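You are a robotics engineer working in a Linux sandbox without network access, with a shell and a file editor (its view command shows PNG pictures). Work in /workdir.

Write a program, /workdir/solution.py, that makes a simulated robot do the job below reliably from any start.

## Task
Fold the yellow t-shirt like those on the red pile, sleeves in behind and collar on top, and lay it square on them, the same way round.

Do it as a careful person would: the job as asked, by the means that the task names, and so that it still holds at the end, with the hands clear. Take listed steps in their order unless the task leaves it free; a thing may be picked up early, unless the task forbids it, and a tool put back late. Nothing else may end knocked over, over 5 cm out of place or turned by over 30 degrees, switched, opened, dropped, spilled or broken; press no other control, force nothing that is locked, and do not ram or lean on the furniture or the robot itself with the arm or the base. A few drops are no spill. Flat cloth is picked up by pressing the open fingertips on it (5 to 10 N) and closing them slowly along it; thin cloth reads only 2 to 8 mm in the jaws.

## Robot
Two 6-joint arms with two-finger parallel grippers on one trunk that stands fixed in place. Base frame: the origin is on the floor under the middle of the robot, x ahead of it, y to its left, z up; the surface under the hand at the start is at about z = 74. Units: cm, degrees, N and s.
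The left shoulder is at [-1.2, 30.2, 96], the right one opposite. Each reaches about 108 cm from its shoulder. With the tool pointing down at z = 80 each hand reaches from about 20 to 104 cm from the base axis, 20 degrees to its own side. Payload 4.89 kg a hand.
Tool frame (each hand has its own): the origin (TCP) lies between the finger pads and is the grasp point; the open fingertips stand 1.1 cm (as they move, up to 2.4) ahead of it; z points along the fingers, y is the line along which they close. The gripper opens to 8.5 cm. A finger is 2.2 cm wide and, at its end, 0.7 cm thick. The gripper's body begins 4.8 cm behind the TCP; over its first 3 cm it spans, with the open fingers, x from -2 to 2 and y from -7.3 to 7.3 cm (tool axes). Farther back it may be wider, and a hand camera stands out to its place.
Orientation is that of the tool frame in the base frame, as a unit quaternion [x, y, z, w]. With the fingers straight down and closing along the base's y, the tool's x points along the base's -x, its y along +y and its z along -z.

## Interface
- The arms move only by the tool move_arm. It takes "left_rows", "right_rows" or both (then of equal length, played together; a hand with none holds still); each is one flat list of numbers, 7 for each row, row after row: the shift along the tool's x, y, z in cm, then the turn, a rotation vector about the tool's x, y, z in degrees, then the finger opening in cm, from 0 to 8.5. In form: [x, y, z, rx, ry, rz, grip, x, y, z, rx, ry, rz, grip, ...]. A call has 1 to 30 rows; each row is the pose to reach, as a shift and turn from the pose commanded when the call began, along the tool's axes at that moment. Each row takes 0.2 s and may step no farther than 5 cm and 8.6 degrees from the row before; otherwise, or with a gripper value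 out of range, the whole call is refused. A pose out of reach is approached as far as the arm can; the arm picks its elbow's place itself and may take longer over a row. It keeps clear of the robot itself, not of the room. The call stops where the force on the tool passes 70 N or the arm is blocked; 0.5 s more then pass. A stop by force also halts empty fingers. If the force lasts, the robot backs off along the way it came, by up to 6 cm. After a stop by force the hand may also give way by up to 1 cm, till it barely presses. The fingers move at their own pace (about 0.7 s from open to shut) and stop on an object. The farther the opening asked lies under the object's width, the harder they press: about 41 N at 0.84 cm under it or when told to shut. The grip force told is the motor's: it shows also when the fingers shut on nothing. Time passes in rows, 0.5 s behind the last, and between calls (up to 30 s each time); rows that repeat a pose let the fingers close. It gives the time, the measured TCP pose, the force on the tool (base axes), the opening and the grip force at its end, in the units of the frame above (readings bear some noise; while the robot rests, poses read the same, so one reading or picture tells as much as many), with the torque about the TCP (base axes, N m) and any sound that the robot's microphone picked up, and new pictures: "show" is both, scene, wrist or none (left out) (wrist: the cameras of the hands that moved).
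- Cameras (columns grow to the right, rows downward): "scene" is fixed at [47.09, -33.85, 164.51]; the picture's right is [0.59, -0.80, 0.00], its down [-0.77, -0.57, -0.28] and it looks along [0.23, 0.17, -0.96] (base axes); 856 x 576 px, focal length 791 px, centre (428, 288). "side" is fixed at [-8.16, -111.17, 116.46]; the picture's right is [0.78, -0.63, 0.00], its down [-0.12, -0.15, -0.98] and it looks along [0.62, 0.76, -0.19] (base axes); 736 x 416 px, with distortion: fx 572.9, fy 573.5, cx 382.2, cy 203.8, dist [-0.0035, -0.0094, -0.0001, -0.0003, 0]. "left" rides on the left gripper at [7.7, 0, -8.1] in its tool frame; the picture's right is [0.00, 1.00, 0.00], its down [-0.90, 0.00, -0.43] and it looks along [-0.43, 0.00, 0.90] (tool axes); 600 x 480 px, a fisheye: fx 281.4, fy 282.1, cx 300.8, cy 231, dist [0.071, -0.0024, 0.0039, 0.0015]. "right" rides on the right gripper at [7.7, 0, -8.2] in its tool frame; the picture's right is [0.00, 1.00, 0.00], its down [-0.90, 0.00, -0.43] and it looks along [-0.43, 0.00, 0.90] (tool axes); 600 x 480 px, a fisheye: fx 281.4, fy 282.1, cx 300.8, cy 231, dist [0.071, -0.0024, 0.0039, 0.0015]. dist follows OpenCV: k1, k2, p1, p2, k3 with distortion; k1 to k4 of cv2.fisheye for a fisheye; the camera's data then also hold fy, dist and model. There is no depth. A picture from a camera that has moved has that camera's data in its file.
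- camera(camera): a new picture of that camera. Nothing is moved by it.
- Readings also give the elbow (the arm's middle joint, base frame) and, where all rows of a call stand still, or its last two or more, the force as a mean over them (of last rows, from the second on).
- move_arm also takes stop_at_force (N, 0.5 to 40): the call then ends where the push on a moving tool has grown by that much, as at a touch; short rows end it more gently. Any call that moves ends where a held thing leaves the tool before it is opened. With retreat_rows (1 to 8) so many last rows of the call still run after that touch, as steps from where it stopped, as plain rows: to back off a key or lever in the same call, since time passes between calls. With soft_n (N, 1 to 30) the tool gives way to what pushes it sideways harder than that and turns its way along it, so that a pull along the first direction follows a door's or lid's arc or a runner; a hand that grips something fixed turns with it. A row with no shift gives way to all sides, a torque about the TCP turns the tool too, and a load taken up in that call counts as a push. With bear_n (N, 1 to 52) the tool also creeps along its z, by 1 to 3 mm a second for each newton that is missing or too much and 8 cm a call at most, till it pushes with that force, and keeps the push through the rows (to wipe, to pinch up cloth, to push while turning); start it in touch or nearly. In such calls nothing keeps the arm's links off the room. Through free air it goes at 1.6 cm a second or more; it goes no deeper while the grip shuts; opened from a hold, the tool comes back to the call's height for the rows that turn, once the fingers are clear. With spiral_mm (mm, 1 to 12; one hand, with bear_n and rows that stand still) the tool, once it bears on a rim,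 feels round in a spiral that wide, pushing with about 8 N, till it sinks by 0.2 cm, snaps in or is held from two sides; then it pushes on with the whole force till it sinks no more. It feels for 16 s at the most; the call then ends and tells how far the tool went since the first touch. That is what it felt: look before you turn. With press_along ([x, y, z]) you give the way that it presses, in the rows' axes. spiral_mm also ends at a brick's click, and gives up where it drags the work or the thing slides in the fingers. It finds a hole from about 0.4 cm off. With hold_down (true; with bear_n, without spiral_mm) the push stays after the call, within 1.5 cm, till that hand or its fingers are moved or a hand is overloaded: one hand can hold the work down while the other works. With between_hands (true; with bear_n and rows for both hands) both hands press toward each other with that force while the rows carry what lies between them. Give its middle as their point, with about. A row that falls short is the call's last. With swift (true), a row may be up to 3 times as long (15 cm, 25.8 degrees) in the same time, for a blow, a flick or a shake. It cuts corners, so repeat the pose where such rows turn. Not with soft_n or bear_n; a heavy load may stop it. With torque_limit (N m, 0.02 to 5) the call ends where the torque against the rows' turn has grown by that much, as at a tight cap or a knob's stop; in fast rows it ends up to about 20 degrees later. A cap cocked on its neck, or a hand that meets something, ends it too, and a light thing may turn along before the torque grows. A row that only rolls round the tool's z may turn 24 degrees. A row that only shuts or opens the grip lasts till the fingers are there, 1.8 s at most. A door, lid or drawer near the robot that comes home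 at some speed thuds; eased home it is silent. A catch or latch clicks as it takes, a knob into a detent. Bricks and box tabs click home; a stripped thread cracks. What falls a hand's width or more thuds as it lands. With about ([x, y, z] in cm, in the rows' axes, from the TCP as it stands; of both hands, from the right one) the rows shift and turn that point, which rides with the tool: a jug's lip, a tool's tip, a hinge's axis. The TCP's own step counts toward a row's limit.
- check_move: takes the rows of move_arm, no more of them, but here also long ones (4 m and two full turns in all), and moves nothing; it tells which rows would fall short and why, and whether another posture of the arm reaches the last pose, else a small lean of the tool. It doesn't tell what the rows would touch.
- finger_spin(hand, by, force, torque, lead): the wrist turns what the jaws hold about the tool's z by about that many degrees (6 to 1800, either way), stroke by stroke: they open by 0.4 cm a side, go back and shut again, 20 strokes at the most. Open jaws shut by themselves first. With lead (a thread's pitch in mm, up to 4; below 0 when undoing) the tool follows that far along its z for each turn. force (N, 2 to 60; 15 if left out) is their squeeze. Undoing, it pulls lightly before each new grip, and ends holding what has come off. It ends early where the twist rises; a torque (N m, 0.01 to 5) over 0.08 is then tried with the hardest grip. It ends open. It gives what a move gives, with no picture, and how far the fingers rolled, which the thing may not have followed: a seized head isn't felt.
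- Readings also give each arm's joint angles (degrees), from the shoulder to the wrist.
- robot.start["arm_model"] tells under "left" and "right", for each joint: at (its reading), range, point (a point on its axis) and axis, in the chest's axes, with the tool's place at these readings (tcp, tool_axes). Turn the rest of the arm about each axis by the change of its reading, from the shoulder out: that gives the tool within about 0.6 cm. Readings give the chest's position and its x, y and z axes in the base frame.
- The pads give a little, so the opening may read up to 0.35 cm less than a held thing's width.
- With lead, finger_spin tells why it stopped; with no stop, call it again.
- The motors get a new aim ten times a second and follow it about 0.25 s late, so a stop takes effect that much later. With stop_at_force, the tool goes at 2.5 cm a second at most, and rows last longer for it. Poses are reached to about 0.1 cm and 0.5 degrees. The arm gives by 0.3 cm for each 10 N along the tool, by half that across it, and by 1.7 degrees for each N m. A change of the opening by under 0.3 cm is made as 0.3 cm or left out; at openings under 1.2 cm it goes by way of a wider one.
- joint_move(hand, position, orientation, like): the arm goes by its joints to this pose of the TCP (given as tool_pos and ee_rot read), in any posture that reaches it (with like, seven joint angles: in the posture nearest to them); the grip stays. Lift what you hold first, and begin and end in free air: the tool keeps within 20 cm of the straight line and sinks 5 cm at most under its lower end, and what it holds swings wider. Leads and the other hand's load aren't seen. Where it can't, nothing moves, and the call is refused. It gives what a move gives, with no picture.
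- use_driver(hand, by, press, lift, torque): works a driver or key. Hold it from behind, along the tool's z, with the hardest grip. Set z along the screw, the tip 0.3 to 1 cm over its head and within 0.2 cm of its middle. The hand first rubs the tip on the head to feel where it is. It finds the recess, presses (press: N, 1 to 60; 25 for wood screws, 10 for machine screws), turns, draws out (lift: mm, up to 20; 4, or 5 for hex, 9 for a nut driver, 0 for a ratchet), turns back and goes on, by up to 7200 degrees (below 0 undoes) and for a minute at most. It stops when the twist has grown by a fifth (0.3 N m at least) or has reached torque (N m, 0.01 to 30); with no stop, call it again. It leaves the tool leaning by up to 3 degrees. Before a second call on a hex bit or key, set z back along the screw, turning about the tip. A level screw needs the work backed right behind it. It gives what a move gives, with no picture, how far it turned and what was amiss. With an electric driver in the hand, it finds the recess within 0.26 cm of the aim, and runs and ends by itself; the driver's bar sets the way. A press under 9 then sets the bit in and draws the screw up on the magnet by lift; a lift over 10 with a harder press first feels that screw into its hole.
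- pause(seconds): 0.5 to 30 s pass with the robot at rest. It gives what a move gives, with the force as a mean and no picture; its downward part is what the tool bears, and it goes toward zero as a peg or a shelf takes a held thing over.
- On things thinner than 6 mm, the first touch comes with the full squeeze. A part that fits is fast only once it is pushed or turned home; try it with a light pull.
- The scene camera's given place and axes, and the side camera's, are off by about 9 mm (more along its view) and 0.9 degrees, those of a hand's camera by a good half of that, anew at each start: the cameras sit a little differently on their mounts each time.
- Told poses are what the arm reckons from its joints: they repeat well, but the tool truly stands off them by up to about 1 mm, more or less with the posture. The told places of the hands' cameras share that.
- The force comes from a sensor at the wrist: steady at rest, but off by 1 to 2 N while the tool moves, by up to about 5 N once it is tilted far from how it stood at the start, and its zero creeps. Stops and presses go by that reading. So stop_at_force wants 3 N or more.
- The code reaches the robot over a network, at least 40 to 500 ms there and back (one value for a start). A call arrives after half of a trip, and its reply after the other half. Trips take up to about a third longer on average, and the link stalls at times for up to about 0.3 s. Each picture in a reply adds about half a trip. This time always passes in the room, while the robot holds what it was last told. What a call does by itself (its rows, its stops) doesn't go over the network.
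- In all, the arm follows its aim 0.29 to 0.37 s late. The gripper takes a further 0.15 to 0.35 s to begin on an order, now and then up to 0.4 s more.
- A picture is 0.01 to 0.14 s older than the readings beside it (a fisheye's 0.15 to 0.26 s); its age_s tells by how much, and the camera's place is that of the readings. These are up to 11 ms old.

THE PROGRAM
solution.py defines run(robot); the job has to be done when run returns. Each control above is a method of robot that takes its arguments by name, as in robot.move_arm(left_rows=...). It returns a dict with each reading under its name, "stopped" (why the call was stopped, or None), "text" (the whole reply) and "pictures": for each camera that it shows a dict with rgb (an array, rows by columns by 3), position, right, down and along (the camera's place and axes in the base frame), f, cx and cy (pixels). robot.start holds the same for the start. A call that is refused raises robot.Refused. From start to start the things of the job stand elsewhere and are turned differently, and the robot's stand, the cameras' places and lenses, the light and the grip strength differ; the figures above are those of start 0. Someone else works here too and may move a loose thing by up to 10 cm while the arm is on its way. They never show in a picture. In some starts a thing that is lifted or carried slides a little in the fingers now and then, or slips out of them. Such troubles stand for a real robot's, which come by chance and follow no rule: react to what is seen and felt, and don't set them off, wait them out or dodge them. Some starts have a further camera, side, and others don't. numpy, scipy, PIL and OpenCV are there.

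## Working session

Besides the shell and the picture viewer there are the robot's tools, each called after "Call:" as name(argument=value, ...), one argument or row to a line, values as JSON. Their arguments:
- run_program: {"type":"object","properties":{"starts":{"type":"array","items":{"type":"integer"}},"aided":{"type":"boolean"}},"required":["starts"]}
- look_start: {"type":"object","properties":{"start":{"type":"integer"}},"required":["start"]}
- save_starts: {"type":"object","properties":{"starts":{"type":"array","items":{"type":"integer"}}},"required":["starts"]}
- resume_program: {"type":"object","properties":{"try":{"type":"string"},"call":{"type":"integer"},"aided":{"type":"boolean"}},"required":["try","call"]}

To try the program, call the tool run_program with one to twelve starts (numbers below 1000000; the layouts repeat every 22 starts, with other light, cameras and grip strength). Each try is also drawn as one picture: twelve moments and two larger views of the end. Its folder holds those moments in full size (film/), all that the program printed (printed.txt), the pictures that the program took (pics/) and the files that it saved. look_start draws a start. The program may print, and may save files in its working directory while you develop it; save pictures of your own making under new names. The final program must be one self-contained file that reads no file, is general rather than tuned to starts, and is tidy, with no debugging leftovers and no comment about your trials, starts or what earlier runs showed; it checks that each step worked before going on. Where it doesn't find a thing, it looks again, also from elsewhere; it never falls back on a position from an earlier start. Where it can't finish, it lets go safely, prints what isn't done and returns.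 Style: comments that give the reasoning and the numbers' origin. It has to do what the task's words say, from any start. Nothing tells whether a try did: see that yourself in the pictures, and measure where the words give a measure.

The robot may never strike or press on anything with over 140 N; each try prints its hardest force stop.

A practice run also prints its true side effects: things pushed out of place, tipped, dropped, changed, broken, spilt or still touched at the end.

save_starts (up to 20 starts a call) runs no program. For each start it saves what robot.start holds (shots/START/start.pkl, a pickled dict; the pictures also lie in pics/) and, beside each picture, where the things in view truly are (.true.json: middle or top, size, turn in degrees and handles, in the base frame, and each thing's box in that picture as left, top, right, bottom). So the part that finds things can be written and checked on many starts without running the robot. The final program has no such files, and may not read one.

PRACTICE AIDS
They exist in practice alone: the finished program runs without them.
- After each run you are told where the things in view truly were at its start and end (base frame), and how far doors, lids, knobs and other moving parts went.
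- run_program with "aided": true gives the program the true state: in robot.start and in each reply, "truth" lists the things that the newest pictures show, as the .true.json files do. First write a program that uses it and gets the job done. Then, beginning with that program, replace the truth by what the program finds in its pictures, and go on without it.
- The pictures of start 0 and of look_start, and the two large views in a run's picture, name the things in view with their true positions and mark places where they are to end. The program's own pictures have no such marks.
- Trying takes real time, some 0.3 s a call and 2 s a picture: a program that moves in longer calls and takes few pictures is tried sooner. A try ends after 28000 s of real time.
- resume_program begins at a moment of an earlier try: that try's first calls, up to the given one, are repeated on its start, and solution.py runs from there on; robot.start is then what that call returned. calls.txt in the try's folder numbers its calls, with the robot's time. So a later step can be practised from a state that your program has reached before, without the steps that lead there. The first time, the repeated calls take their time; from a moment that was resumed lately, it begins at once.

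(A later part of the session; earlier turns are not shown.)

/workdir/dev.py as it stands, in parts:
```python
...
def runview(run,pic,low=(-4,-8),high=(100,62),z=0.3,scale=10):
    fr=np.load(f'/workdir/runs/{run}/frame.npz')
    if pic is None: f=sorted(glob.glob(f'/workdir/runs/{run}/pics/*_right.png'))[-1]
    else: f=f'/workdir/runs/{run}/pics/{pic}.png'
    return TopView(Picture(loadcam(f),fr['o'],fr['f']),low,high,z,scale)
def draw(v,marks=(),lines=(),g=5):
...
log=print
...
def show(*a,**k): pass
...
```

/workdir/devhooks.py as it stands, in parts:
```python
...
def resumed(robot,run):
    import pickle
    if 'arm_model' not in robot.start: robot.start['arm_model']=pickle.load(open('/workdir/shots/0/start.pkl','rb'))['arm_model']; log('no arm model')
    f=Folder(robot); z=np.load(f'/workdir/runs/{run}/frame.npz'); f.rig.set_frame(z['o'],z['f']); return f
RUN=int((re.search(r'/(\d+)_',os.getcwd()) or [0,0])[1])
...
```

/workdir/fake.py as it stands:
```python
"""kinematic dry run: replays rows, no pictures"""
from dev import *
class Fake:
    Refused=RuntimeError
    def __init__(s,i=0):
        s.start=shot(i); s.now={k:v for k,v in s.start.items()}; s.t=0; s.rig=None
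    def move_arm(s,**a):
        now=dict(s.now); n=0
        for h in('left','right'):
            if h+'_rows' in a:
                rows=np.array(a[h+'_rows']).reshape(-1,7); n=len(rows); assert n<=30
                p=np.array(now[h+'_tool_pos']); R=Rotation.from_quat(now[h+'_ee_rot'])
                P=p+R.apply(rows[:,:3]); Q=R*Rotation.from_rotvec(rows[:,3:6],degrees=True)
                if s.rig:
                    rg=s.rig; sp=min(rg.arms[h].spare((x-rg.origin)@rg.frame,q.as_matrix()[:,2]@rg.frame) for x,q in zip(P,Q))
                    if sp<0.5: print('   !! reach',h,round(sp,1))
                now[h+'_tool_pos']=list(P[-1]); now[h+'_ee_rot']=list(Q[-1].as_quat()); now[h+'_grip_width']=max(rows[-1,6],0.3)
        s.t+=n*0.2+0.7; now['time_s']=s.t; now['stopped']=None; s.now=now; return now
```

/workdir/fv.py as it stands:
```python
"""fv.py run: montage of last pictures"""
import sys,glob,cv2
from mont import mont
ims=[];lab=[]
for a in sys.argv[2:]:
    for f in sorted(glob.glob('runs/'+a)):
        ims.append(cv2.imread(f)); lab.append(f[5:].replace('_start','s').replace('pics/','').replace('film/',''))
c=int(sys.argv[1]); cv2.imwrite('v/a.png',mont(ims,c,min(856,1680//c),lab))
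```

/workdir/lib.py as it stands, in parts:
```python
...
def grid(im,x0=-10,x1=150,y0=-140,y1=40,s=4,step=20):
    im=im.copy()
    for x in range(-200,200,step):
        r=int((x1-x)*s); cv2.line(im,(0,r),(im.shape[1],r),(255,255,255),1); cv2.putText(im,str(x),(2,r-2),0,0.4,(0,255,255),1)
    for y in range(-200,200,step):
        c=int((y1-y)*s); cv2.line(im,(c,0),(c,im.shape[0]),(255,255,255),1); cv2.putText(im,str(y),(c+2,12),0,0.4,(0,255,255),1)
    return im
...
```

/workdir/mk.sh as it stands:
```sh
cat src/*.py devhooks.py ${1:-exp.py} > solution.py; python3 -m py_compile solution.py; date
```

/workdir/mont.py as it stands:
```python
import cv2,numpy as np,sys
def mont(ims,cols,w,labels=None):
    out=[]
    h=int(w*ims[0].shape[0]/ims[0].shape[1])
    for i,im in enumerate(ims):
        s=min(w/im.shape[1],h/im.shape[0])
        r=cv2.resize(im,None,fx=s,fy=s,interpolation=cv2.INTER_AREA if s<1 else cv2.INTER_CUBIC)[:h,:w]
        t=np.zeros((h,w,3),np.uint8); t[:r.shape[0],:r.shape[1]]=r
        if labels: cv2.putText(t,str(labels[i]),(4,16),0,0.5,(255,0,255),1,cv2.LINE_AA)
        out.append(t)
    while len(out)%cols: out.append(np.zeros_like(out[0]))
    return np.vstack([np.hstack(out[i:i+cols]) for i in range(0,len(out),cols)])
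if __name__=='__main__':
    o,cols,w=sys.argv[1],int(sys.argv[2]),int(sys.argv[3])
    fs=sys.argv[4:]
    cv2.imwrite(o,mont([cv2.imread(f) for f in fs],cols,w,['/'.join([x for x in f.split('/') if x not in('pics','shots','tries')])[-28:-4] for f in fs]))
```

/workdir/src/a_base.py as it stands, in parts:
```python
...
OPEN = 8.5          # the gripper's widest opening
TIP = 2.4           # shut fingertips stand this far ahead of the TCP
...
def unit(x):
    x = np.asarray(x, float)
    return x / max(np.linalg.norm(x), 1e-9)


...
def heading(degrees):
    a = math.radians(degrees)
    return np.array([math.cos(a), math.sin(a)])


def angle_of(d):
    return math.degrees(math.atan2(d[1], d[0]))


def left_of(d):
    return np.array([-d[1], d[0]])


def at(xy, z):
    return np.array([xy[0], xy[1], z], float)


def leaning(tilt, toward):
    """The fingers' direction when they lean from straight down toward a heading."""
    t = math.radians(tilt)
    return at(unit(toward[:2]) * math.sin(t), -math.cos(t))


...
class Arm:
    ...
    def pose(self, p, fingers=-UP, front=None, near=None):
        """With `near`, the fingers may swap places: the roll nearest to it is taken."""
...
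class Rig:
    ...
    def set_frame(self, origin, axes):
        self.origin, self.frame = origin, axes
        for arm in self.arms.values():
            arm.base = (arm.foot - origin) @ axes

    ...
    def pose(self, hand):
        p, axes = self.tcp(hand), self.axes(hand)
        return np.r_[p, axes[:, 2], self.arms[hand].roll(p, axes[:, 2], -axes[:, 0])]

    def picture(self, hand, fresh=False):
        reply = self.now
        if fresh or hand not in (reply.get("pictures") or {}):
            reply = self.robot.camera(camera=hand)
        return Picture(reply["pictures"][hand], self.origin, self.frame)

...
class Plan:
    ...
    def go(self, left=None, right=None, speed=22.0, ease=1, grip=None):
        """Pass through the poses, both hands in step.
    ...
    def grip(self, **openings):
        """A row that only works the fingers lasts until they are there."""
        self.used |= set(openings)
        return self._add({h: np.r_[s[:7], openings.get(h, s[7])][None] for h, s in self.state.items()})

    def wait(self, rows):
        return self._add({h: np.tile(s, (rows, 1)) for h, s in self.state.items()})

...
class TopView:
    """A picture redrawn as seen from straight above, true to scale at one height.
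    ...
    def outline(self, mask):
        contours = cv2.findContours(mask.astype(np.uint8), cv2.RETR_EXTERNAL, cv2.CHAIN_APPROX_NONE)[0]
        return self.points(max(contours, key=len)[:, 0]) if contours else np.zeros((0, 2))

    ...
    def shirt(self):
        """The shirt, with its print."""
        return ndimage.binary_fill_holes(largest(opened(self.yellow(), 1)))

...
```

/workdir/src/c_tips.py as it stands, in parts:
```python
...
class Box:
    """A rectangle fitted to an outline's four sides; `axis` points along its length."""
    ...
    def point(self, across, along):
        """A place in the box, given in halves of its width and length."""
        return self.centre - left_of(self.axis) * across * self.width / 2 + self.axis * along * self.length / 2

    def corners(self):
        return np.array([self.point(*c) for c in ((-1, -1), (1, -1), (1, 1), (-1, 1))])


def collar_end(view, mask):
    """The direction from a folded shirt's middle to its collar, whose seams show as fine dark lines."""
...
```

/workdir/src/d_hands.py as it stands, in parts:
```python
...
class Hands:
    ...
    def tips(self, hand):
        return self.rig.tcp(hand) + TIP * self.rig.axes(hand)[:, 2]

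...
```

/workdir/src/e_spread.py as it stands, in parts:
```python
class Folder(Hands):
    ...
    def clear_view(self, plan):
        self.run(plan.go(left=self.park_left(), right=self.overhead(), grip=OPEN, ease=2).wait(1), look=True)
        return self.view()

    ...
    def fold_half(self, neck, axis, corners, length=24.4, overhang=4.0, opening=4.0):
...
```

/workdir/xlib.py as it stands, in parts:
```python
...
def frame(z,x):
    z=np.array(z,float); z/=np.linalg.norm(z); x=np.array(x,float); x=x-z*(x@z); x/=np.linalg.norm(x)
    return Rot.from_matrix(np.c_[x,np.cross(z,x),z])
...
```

View /workdir/v/a.png

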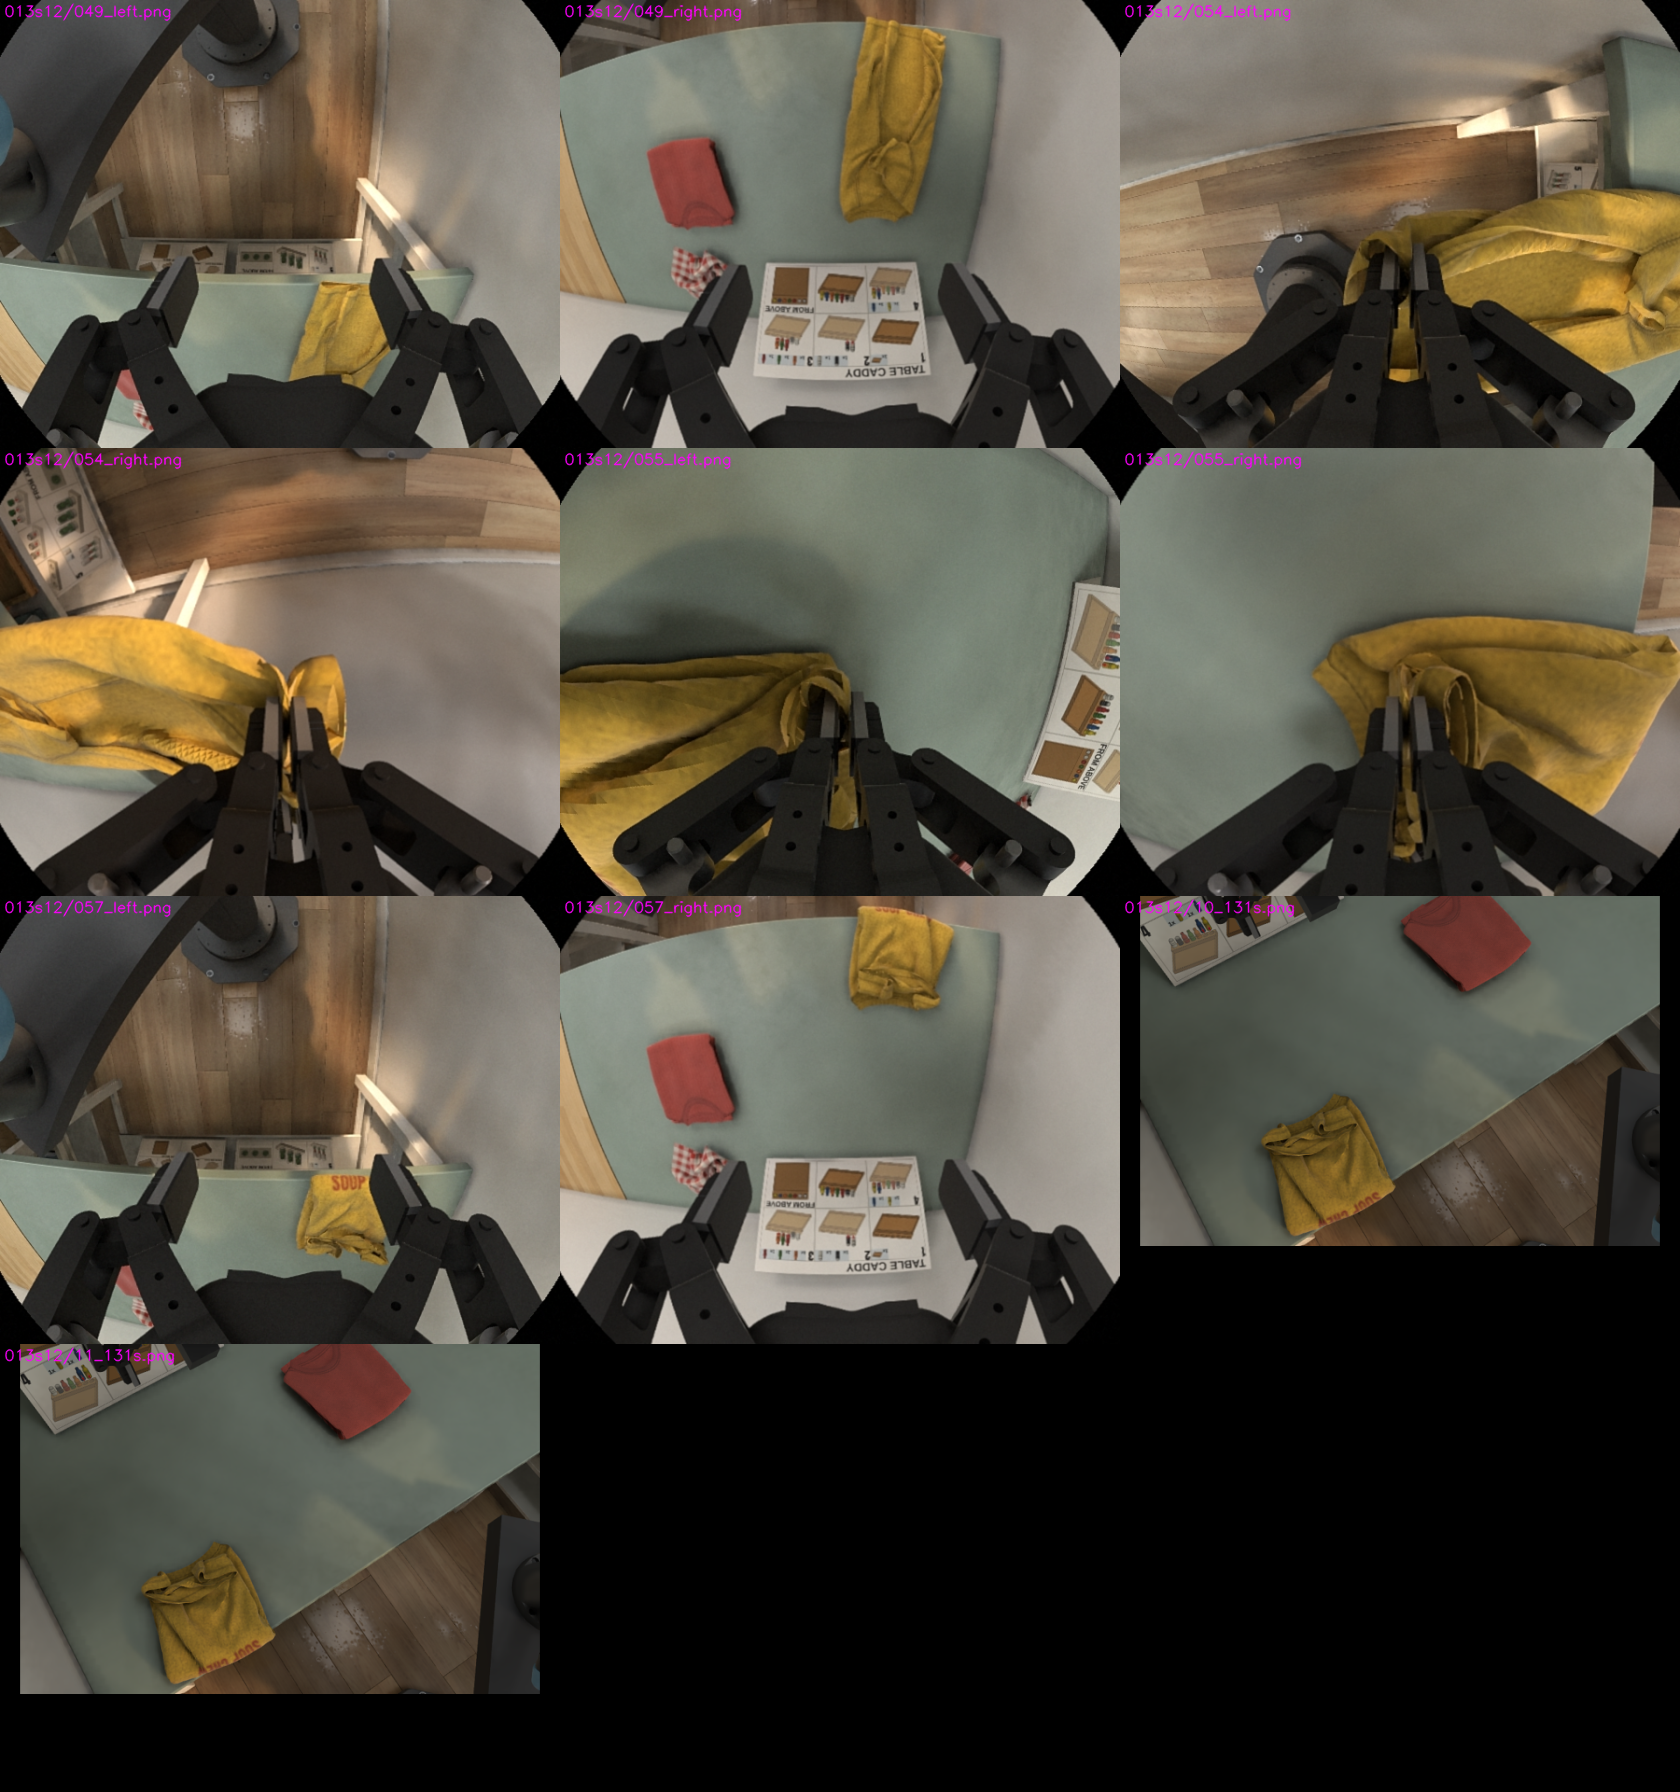

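```bash
cd /workdir; cat >> src/e_spread.py <<'E'

    def find_pile(self, view):
        """The pile's top, measured from 30 cm above it."""
        centre = view.grid[view.pile()].mean(0)
        self.run(self.rig.plan().go(right=self.pose("right", centre + (0, 1), 26, heading(90)), ease=2).wait(2), look=True)
        view = TopView(self.rig.picture("right"), centre - 26, centre + 26, 3.5, 8.0)
        mask = view.pile()
        axis, sure = collar_end(view, mask)
        box = Box(view.outline(mask), axis)
        show(view, [box.centre], [box.corners()])  # DEV
        log("pile", box.centre, angle_of(box.axis), box.width, box.length, sure)  # DEV
        return box

    def clamp(self, hand, xy, z, axis, tilt, front):
        fingers = leaning(tilt, axis)
        return self.arms[hand].pose(at(xy, z) - TIP * fingers, fingers, front)

    def carry(self, nose, axis, pile, length=24.4, top=4.1):
        rig = self.rig
        depth = -0.7 - nose[1]
        spot, side = nose + depth * axis, left_of(axis)
        away = self.pose("left", (30, -48), 34, heading(90))
        plan = rig.plan().go(right=[self.clamp("right", spot - 6 * axis, 22, axis, 30, side),
                                    self.clamp("right", spot - 9 * axis, 3, axis, 66, side)], left=away, grip=OPEN, ease=2)
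        plan.go(right=self.clamp("right", spot, 0.3, axis, 66, side), speed=12).wait(1)
        self.run(plan, look=True)
        self.run(rig.plan().grip(right=0.0), look=True)
        hang = length - depth
        path = [self.clamp("right", spot + hang * (1 - math.cos(a)) * 0.8 * axis, (hang + 6) * math.sin(a), axis, t, side)
                for a, t in zip(np.radians([20, 45, 70, 90]), (60, 42, 18, 0))]
        self.run(rig.plan().go(right=path, speed=18, ease=3), look=True)
        end = pile.centre + pile.axis * (length / 2 - hang)
        front = -left_of(pile.axis)
        here = self.tips("right")[:2]
        start = end + pile.axis * (hang + 3)
        path = [self.pose("right", (here + start) / 2, top + hang + 4, heading(90)), self.pose("right", start, top + hang + 2.5, front)]
        self.run(rig.plan().go(right=path, ease=5).wait(2), look=True)
        path = [self.clamp("right", end + pile.axis * d * (hang + 3), top + 1.5 + z * hang, pile.axis, t, front)
                for d, z, t in ((0.82, 0.84, 10), (0.55, 0.62, 28), (0.27, 0.33, 46), (0.0, 0.0, 60))]
        self.run(rig.plan().go(right=path, speed=14, ease=2), look=True)
        plan = rig.plan().grip(right=3.0).go(right=self.clamp("right", end - (depth + 2.5) * pile.axis, top + 2, pile.axis, 60, front), speed=12)
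        self.run(plan.go(right=self.clamp("right", end - 6 * pile.axis, 18, pile.axis, 30, front)))
        self.run(rig.plan().go(right=self.pose("right", pile.centre + (0, 1), 26, heading(90)), grip=OPEN, ease=2).wait(2), look=True)
        view = TopView(self.rig.picture("right"), pile.centre - 26, pile.centre + 26, 6.0, 12.0)
        show(view, [], [pile.corners()])  # DEV
E
cat > exp.py <<'E'
def run(robot):
    f=resumed(robot,'007_start12')
    try:
        view=f.view()
        box=Box(f.view(z=1.5).outline(f.view(z=1.5).shirt()),heading(85)); log(box.centre,angle_of(box.axis),box.width,box.length)
        pile=f.find_pile(view)
        f.carry(np.array([24.3,-5.5]),heading(84),pile)
    except Trouble as e:
        print(e); log(e)
E
cat > t8.py <<'E'
from fake import *
r=Fake(12); f=Folder(r); r.rig=f.rig
z=np.load('runs/007_start12/frame.npz'); f.rig.set_frame(z['o'],z['f'])
f.view=lambda *a,**k:None
f.clear_view(f.rig.plan())
class P: centre=np.array([76,36.]); axis=heading(95)
try: f.carry(np.array([24.3,-5.5]),heading(84),P)
except KeyError: pass
E
python3 t8.py 2>&1 | tail -15; sh mk.sh; python3 - <<'E'
from dev import *
v=runview('013_start12','057_right',(0,-12),(50,28),1.5,16)
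cv2.imwrite('v/a.png',draw(v))
E
```

```text
   2.7 [ 38.   -22.    24.     0.     0.    -1.     3.39] [ 37.    24.    50.    -0.     0.    -1.   -30.27]
   8.2 [ 30.   -48.    34.     0.    -0.    -1.    -7.34] [24.8  -0.73  0.3   0.1   0.91 -0.41 13.38]
   9.1 [ 30.   -48.    34.     0.    -0.    -1.    -7.34] [24.8  -0.73  0.3   0.1   0.91 -0.41 13.38]
   12.8 [ 30.   -48.    34.     0.    -0.    -1.    -7.34] [26.44 14.87 25.6  -0.   -0.   -1.   41.08]
   19.3 [ 30.   -48.    34.     0.    -0.    -1.    -7.34] [ 74.68  51.14  26.2   -0.    -0.    -1.   -78.68]
   23.0 [ 30.   -48.    34.     0.    -0.    -1.    -7.34] [ 76.65  28.63   5.6   -0.08   0.86  -0.5  -73.74]
   25.5 [ 30.   -48.    34.     0.    -0.    -1.    -7.34] [ 77.17  22.65  18.    -0.04   0.5   -0.87 -66.61]
   29.4 [ 30.   -48.    34.     0.    -0.    -1.    -7.34] [76.   37.   26.   -0.    0.   -1.    9.11]
Traceback (most recent call last):
  File "/workdir/t8.py", line 7, in <module>
    try: f.carry(np.array([24.3,-5.5]),heading(84),P)
         ~~~~~~~^^^^^^^^^^^^^^^^^^^^^^^^^^^^^^^^^^^^^
  File "main", line 823, in carry
AttributeError: type object 'P' has no attribute 'corners'
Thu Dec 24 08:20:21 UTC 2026
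```

View /workdir/v/a.png

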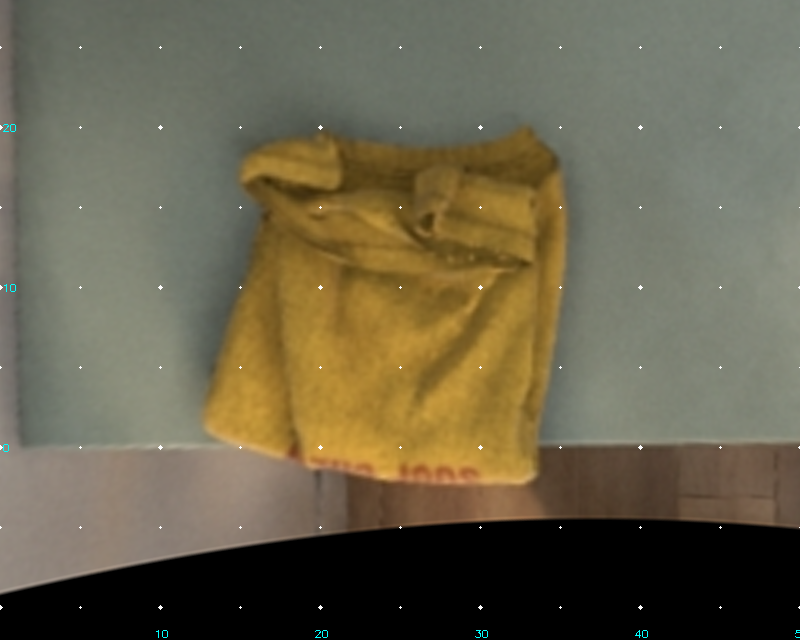

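```bash
cd /workdir; cat > exp.py <<'E'
def run(robot):
    f=resumed(robot,'007_start12')
    try:
        a,b,neck=np.array([15.,1.6]),np.array([31.4,-1.4]),np.array([28.6,46.5])
        axis=unit(neck-(a+b)/2)
        f.fold_half(neck,axis,{'left':a,'right':b},length=26.0,overhang=6.0,opening=3.0)
        pile=f.find_pile(f.view())
        f.run(f.rig.plan().go(right=f.pose('right',(27,8),26,heading(90)),left=f.pose("left", (30, -48), 34, heading(90)),ease=2).wait(2),look=True)
        view=TopView(f.rig.picture('right'),(0,-12),(50,30),1.2,10)
        box=Box(view.outline(view.shirt()),axis); log(box.centre,angle_of(box.axis),box.width,box.length); show(view,[],[box.corners()])
        f.carry(box.point(0,-1),box.axis,pile,box.length)
    except Trouble as e:
        print(e); log(e)
E
sh mk.sh
```

```text
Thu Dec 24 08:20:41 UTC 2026
```

Call:
resume_program(
  try="011_start12",
  call=30,
  aided=true,
)

```text
start 12: the program ran to its end; ended at 163 s after 13 calls; force stops 0; side effects: tee is still touched; picture: runs/014_start12/film.png
truly, at the start (base frame, cm): yellow t-shirt middle [66.1, -39.2, 76.6], its own corners (two of the hem, then the upper outer ends) [[60.1, -39.3, 74.6], [64.3, -35.9, 74.2], [65.7, -42.7, 74.1], [71.3, -25.6, 74.7]], the middle of its top edge [71.2, -37.1, 74.2], 20% lying open; folded red t-shirt middle [50.7, -80.0, 77.1], turned -130.0 degrees; folded red t-shirt middle [51.5, -81.2, 75.0], turned -132.0 degrees
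truly, at the end (base frame, cm): yellow t-shirt middle [50.8, -80.2, 80.5], its own corners (two of the hem, then the upper outer ends) [[63.4, -82.1, 78.3], [54.0, -88.3, 78.3], [51.3, -77.0, 79.4], [52.8, -82.6, 81.7]], the middle of its top edge [60.7, -86.9, 77.8], 23% lying open; folded red t-shirt middle [50.7, -80.0, 77.1], turned -130.0 degrees; folded red t-shirt middle [51.5, -81.2, 75.0], turned -132.0 degrees
an arm fell short of its aim
```

```bash
cd /workdir; grep -v truth runs/014_start12/log.txt; ls runs/014_start12/pics/*.png runs/014_start12/film; python3 fv.py 4 '014_start12/pics/06*_right.png' '014_start12/pics/07*_right.png'  '014_start12/film/0[89]*' '014_start12/film/1*'
```

```text
t111.5 rt28 rows13 l [17.1  3.4  8.1] tilt5 roll-106 w3.04 F [ 0.4 -0.1  0.4] r [29.9  2.4  8.3] tilt15 roll37 w2.99 F [ 1.  -0.1 -0.5] 
t118.5 rt73 rows7 l [17.1  3.7  0.4] tilt6 roll-106 w0.60 F [ 0.8  1.9 11.8] r [30.   2.7  0.6] tilt15 roll38 w0.23 F [ 2.3  0.5 15.9] 
t121.4 rt96 rows11 l [ 14.  -21.8   4.7] tilt11 roll-111 w0.44 F [0.5 0.9 0.1] r [ 27.  -22.7   4.8] tilt20 roll9 w0.23 F [ 1.   1.  -0.9] 
t125.7 rt126 rows17 l [18.4 14.2  3.4] tilt17 roll-103 w0.44 F [ 0.1 -0.4  0.5] r [31.1 12.2  3.4] tilt17 roll46 w0.23 F [ 1.1  1.  -0.6] 
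t130.5 rt146 rows18 l [ 38. -22.  24.] tilt0 roll3 w8.48 F [-0.1  0.1  0.1] r [37.3 23.7 50. ] tilt0 roll-30 w8.53 F [-0.2 -0.5 -0.6] 
t134.5 rt150 rows15 l [ 38. -22.  24.] tilt0 roll3 w8.48 F [-0.1 -0.  -0.4] r [77.4 37.6 26. ] tilt0 roll10 w8.53 F [ 0.  -0.4 -0.1] 
pile [74.9 35.2] 95.44378613483997 20.289202158634925 22.918709522571547 5.3545585
t138.8 rt155 rows17 l [ 30.  -48.   33.9] tilt0 roll-7 w8.48 F [-0.3  0.1 -0.5] r [27.   7.9 26.1] tilt0 roll-47 w8.53 F [-0.5 -0.1 -0.7] 
[23.4  8.4] 81.29823378900448 19.4679237761636 24.298421422651415
t144.2 rt161 rows23 l [ 30. -48.  34.] tilt0 roll-7 w8.48 F [-0.1  0.4 -0.8] r [22.  -0.8  0.3] tilt65 roll6 w8.53 F [ 0.1  1.7 -0.7] 
t146.4 rt174 rows1 l [ 30. -48.  34.] tilt0 roll-7 w8.48 F [-0.   0.1 -0.6] r [22.  -0.7  0.4] tilt66 roll6 w0.44 F [0.6 2.6 2.5] 
t150.4 rt205 rows16 l [ 30.  -47.9  34. ] tilt0 roll-7 w8.48 F [-0.2 -0.2 -0.6] r [24.7 16.4 27.2] tilt0 roll38 w0.39 F [-0.5 -0.9 -1.9] 
t156.9 rt248 rows29 l [ 29.9 -47.9  34. ] tilt0 roll-7 w8.48 F [-0.3 -0.1 -0.5] r [73.5 50.1 28. ] tilt0 roll-79 w0.39 F [-0.1 -0.1 -1.2] 
t160.9 rt284 rows16 l [ 29.9 -47.9  34. ] tilt0 roll-7 w8.48 F [ 0.1 -0.4 -0.3] r [75.8 26.7  6.5] tilt58 roll-72 w0.39 F [ 0.9  3.  -1. ] 
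   SHORT right [76.  23.9  6.8] [76.  24.7  7.7] time_s: 160.9 | left_tool_pos: [24.09, 10.87, 110.42] | left_ee_rot: [0.387, 0.922, 0.0, 0.001] | left_ft_force: [-0.3, 0.2, -0.3] | left_moment: [-0.02, -0.04, -0.01] | left_grip_width: 8.48 | left_grip_force: 0.0 | left_joint angles: [38.1, -21.8, 0.0, 113.1, 91.4, 90.1, -7.4] | left_elbow: [-6.9, 51.2, 135.41] | right_tool_pos: [42.3, -73.15, 81.73] | right_ee_rot: [0.79, 0.37, 0.208, 0.443] | right_ft_force: [1.5, -2.8, -1.0] | right_moment: [0.14, 0.0, 0.19] | right_grip_width: 0.39 | right_grip_force: 29.6 | right_join
t162.7 rt298 rows8 l [ 30.  -47.9  34. ] tilt0 roll-7 w8.48 F [-0.2 -0.2 -0.6] r [75.8 26.6  6.3] tilt58 roll-72 w2.99 F [ 0.9  2.8 -1.2] 
   SHORT right [76.5 18.8 20.1] [76.  24.5  7.6] time_s: 162.7 | left_tool_pos: [24.09, 10.85, 110.42] | left_ee_rot: [0.386, 0.923, 0.001, 0.001] | left_ft_force: [0.0, 0.3, -0.6] | left_moment: [-0.04, 0.01, -0.01] | left_grip_width: 8.48 | left_grip_force: 0.1 | left_joint angles: [38.1, -21.8, 0.0, 113.1, 91.4, 90.1, -7.4] | left_elbow: [-6.9, 51.2, 135.41] | right_tool_pos: [42.18, -73.09, 81.6] | right_ee_rot: [0.79, 0.37, 0.208, 0.443] | right_ft_force: [1.3, -2.6, -1.2] | right_moment: [0.13, -0.01, 0.18] | right_grip_width: 2.99 | right_grip_force: 0.1 | right_joi
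an arm fell short of its aim
runs/014_start12/pics/049_left.png
runs/014_start12/pics/049_right.png
runs/014_start12/pics/054_left.png
runs/014_start12/pics/054_right.png
runs/014_start12/pics/055_left.png
runs/014_start12/pics/055_right.png
runs/014_start12/pics/057_left.png
runs/014_start12/pics/057_right.png
runs/014_start12/pics/058_right.png
runs/014_start12/pics/060_left.png
runs/014_start12/pics/060_right.png
runs/014_start12/pics/061_left.png
runs/014_start12/pics/061_right.png
runs/014_start12/pics/063_right.png
runs/014_start12/pics/064_right.png
runs/014_start12/pics/065_right.png
runs/014_start12/pics/067_right.png

runs/014_start12/film:
00_103s.png
01_112s.png
02_112s.png
03_118s.png
04_126s.png
05_126s.png
06_134s.png
07_134s.png
08_144s.png
09_157s.png
10_157s.png
11_163s.png
```

View /workdir/v/a.png

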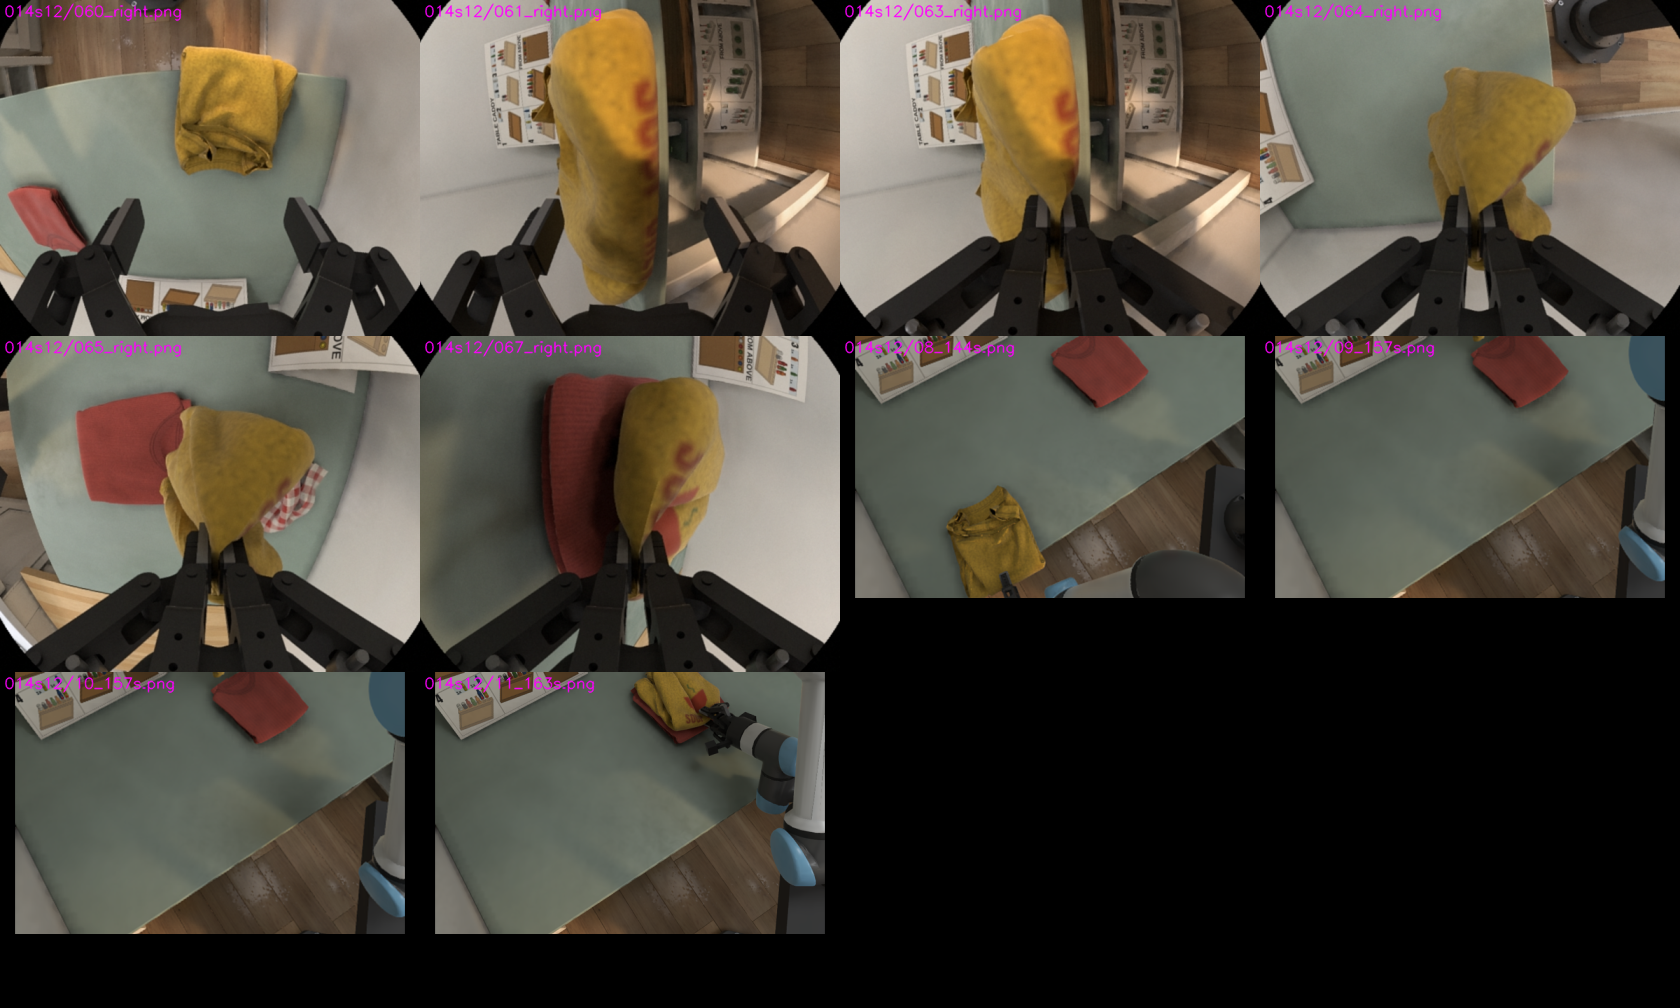

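```bash
cd /workdir; python3 - <<'E'
import cv2
a=cv2.imread('runs/014_start12/film.png'); cv2.imwrite('v/a.png',cv2.resize(a[600:],None,fx=1.3,fy=1.3))
E
tail -3 runs/014_start12/log.txt | cut -c1-200; cat runs/014_start12/calls.txt | tail -14
```

```text
   SHORT right [76.5 18.8 20.1] [76.  24.5  7.6] time_s: 162.7 | left_tool_pos: [24.09, 10.85, 110.42] | left_ee_rot: [0.386, 0.923, 0.001, 0.001] | left_ft_force: [0.0, 0.3, -0.6] | left_moment: [-0.
   truth [67.2 45.8  4.3] [78.3 43.7  4.3] [72.3 33.7  5.4] [75.1 38.8  7.7] [72.5 47.4  3.8] 0.23 83.8
an arm fell short of its aim
30 107.8 s move_arm
31 111.5 s move_arm
32 118.5 s move_arm
33 121.4 s move_arm
34 125.7 s move_arm
35 130.5 s move_arm
36 134.5 s move_arm
37 138.8 s move_arm
38 144.2 s move_arm
39 146.4 s move_arm
40 150.4 s move_arm
41 156.9 s move_arm
42 160.9 s move_arm
43 162.7 s move_arm
```

View /workdir/v/a.png

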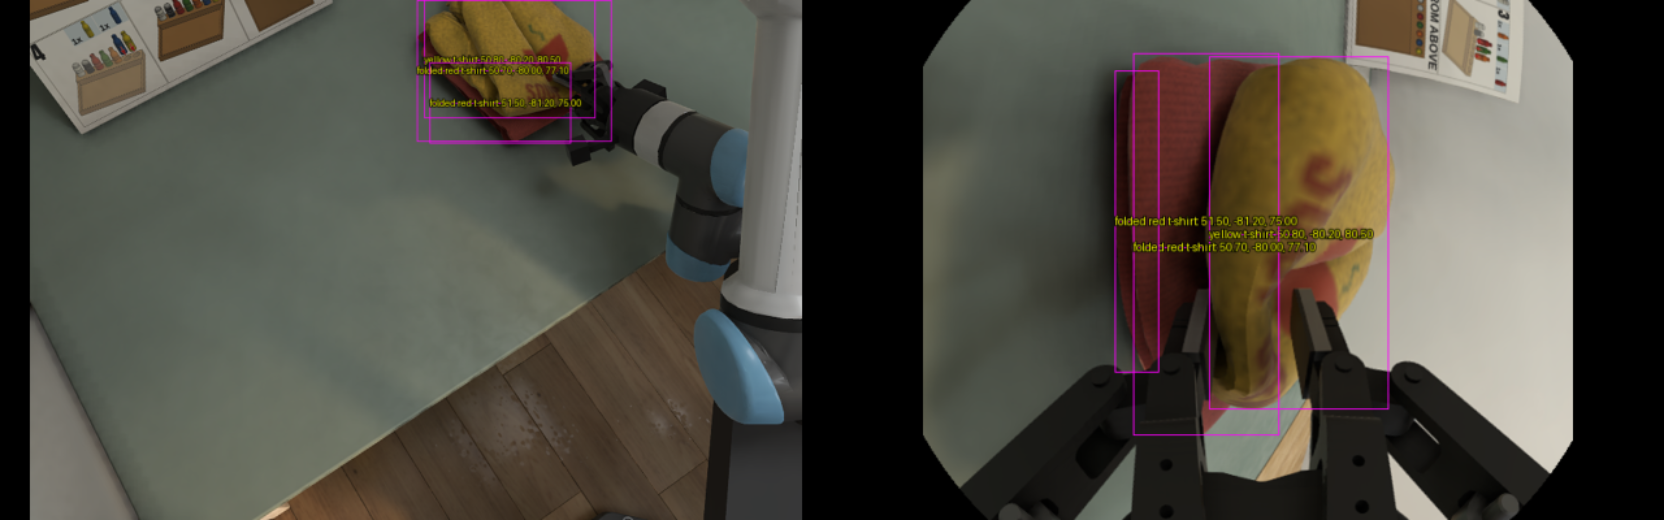

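```bash
cd /workdir; cat > exp.py <<'E'
class PILE: centre=np.array([74.9,35.2]); axis=heading(95.4)
def top(f,c=PILE.centre,z=6.0,h=26):
    f.run(f.rig.plan().go(right=f.pose("right", c + (0, 1), h, heading(90)), grip=OPEN, ease=2).wait(2), look=True)
    show(TopView(f.rig.picture("right"), c - 20, c + 20, z, 14.0))
def run(robot):
    f=resumed(robot,'007_start12'); rig=f.rig; P=PILE; ax=P.axis; side=-left_of(ax)
    try:
        if RUN==15:
            rig.grip['right']=3.0
            t=f.tips('right')[:2]
            f.run(rig.plan().go(right=[f.clamp('right',t-3*ax,6.6,ax,46,side),f.clamp('right',t-6*ax,8,ax,35,side),f.clamp('right',t-6*ax,18,ax,20,side)],speed=12))
            top(f)
            # spread with the fingers
            plan=rig.plan().go(right=f.pose('right',P.centre+4*ax,11,ax),grip=1.5)
            f.run(plan)
            for d in (5,-3):
                c=P.centre+d*ax
                f.run(rig.plan().go(right=f.pose('right',c,10,ax),grip=1.5).go(right=f.pose('right',c,5.8,ax),speed=8).grip(right=OPEN).go(right=f.pose('right',c,11,ax)))
            top(f)
        else:
            pivot=P.centre+(15-8.5)*ax
            way=heading(0); fr=heading(90); s=np.array([9.0,pivot[1]])
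            f.run(rig.plan().go(right=f.pose('right',s+3*way,23,fr),ease=5).wait(1))
            path=[f.clamp('right',s+d*way,z,-way,t,fr) for d,z,t in ((7,18,10),(13,12,30),(19,6.5,50),(25,3.5,66),(48,3,70))]
            f.run(rig.plan().go(right=path,speed=16,ease=2),look=True)
            path=[f.clamp('right',np.array([u,pivot[1]]),z,-way,t,fr) for u,z,t in ((61,8.5,62),(68,9,62),(76,7,66),(pivot[0]+15,6.3,66))]
            f.run(rig.plan().go(right=path,speed=14,ease=2),look=True)
            path=[f.clamp('right',pivot+15*heading(a),6.3,-heading(a),t,left_of(heading(a))) for a,t in zip(np.linspace(-14,angle_of(-ax),6),np.linspace(62,42,6))]
            f.run(rig.plan().go(right=path,speed=14,ease=2),look=True)
            t=f.tips('right')[:2]
            f.run(rig.plan().grip(right=3.0).go(right=[f.clamp('right',t-3*ax,6.3,ax,38,side),f.clamp('right',t-6*ax,8,ax,30,side),f.clamp('right',t-6*ax,18,ax,20,side)],speed=12))
            top(f)
    except Trouble as e:
        print(e); log(e)
E
sed -i "s/rig.now\['text'\]\[:500\].replace('\\\\n',' | '))/' | '.join(l for l in rig.now['text'].split('\\\\n') if not re.match(r'(time_s|left_|right_|chest|truth)',l))[:400])/" devhooks.py; grep SHORT devhooks.py; sh mk.sh
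```

```text
        if norm(plan.state[h][:3]-rig.tcp(h))>1: log('   SHORT',h,plan.state[h][:3],rig.tcp(h),' | '.join(l for l in rig.now['text'].split('\n') if not re.match(r'(time_s|left_|right_|chest|truth)',l))[:400])
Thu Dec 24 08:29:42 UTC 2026
```

Call:
resume_program(
  try="014_start12",
  call=43,
  aided=true,
)

```text
start 12: the program ran to its end; ended at 180 s after 6 calls; force stops 0; side effects: none; picture: runs/015_start12/film.png
truly, at the start (base frame, cm): yellow t-shirt middle [66.1, -39.2, 76.6], its own corners (two of the hem, then the upper outer ends) [[60.1, -39.3, 74.6], [64.3, -35.9, 74.2], [65.7, -42.7, 74.1], [71.3, -25.6, 74.7]], the middle of its top edge [71.2, -37.1, 74.2], 20% lying open; folded red t-shirt middle [50.7, -80.0, 77.1], turned -130.0 degrees; folded red t-shirt middle [51.5, -81.2, 75.0], turned -132.0 degrees
truly, at the end (base frame, cm): yellow t-shirt middle [50.9, -80.2, 80.0], its own corners (two of the hem, then the upper outer ends) [[63.8, -81.4, 78.3], [54.1, -88.4, 78.3], [51.3, -76.8, 79.0], [52.7, -82.7, 80.7]], the middle of its top edge [61.1, -87.0, 77.3], 24% lying open; folded red t-shirt middle [50.7, -80.0, 77.1], turned -130.0 degrees; folded red t-shirt middle [51.5, -81.2, 75.0], turned -132.0 degrees; checked napkin middle [69.1, -102.7, 75.5], its own corners [[69.9, -97.9, 74.1], [78.4, -98.7, 74.1], [79.0, -109.5, 74.1], [55.6, -102.4, 74.1]], 33% lying open
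```

Call:
resume_program(
  try="014_start12",
  call=40,
  aided=true,
)

```text
start 12: the program ran to its end; ended at 174 s after 6 calls; force stops 0; side effects: tee pile was pushed out of place; picture: runs/016_start12/film.png
truly, at the start (base frame, cm): yellow t-shirt middle [66.1, -39.2, 76.6], its own corners (two of the hem, then the upper outer ends) [[60.1, -39.3, 74.6], [64.3, -35.9, 74.2], [65.7, -42.7, 74.1], [71.3, -25.6, 74.7]], the middle of its top edge [71.2, -37.1, 74.2], 20% lying open; folded red t-shirt middle [50.7, -80.0, 77.1], turned -130.0 degrees; folded red t-shirt middle [51.5, -81.2, 75.0], turned -132.0 degrees
truly, at the end (base frame, cm): yellow t-shirt middle [49.3, -79.6, 77.4], its own corners (two of the hem, then the upper outer ends) [[59.9, -80.4, 74.6], [54.4, -89.8, 77.0], [49.3, -77.0, 77.8], [52.2, -82.7, 77.9]], the middle of its top edge [59.3, -85.6, 74.2], 23% lying open; folded red t-shirt middle [36.7, -88.8, 77.1], turned -159.0 degrees; folded red t-shirt middle [40.0, -89.5, 75.0], turned -155.0 degrees; checked napkin middle [69.1, -102.7, 75.5], its own corners [[69.9, -97.9, 74.1], [78.4, -98.7, 74.1], [79.0, -109.5, 74.1], [55.6, -102.4, 74.1]], 33% lying open
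```

```bash
cd /workdir; grep -v truth runs/01[56]_start12/log.txt | cut -c18-; python3 fv.py 3 '015_start12/top*' '016_start12/top*'  '016_start12/pics/*right.png' '016_start12/film/0[89]*' '016_start12/film/10*'
```

```text
log.txt:t165.2 rt246 rows9 l [ 29.9 -48.   34. ] tilt0 roll-7 w8.48 F [ 0.  -0.1 -0.6] r [76.3 20.6 18. ] tilt19 roll-67 w2.99 F [ 0.7  0.3 -2. ] 
log.txt:t168.9 rt251 rows15 l [ 30.  -47.9  34. ] tilt0 roll-7 w8.48 F [ 0.  -0.1 -0.3] r [74.9 36.2 26. ] tilt0 roll8 w8.53 F [ 0.2 -0.1 -1.3] 
log.txt:t171.2 rt253 rows4 l [ 29.9 -48.   34. ] tilt0 roll-7 w8.48 F [ 0.1 -0.4 -0.5] r [74.5 39.2 11. ] tilt0 roll12 w1.51 F [ 0.  -0.1 -0.4] 
log.txt:t174.1 rt271 rows7 l [ 30.  -47.9  34. ] tilt0 roll-7 w8.48 F [ 0.4 -0.1 -0.4] r [74.5 40.2 11. ] tilt0 roll12 w8.48 F [ 0.4 -0.4 -0.9] 
log.txt:t177.4 rt290 rows8 l [ 30.  -47.9  34. ] tilt0 roll-7 w8.48 F [ 0.3  0.  -0.5] r [75.1 32.2 10.9] tilt0 roll13 w8.53 F [ 0.1 -0.2 -1.5] 
log.txt:t179.5 rt294 rows7 l [ 29.9 -48.   34. ] tilt0 roll-7 w8.48 F [-0.2  0.1 -0.6] r [74.9 36.2 26. ] tilt0 roll8 w8.53 F [-0.1 -0.2 -1.2] 
log.txt:t154.3 rt220 rows16 l [ 29.9 -47.9  34. ] tilt0 roll-7 w8.48 F [-0.1  0.2 -0.5] r [12.  41.7 23.3] tilt14 roll-38 w0.39 F [ 0.4  0.5 -2.1] 
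log.txt:t159.2 rt273 rows21 l [ 30. -48.  34.] tilt0 roll-7 w8.48 F [-0.3 -0.4 -0.3] r [57.  41.5  3.1] tilt69 roll34 w0.39 F [0.3 1.3 7.5] 
log.txt:t163.0 rt308 rows15 l [ 29.9 -48.   34. ] tilt0 roll-7 w8.48 F [ 0.5  0.1 -0.3] r [89.4 41.7  5.9] tilt66 roll62 w0.39 F [2.  2.3 5.8] 
log.txt:t166.3 rt338 rows13 l [ 29.9 -48.   34. ] tilt0 roll-7 w8.48 F [-0.1  0.1 -0.2] r [75.7 26.8  6.2] tilt42 roll-70 w0.39 F [ 0.6  1.6 -1.8] 
log.txt:t169.7 rt358 rows10 l [ 30.  -47.9  34. ] tilt0 roll-7 w8.48 F [ 0.1 -0.1 -0.2] r [76.2 20.7 18.2] tilt19 roll-67 w2.99 F [ 0.4  0.7 -1.5] 
log.txt:t173.5 rt363 rows15 l [ 30.  -47.9  34. ] tilt0 roll-7 w8.48 F [ 0.2  0.1 -0.3] r [74.9 36.3 25.9] tilt0 roll7 w8.53 F [-0.1 -0.7 -0.8] 
```

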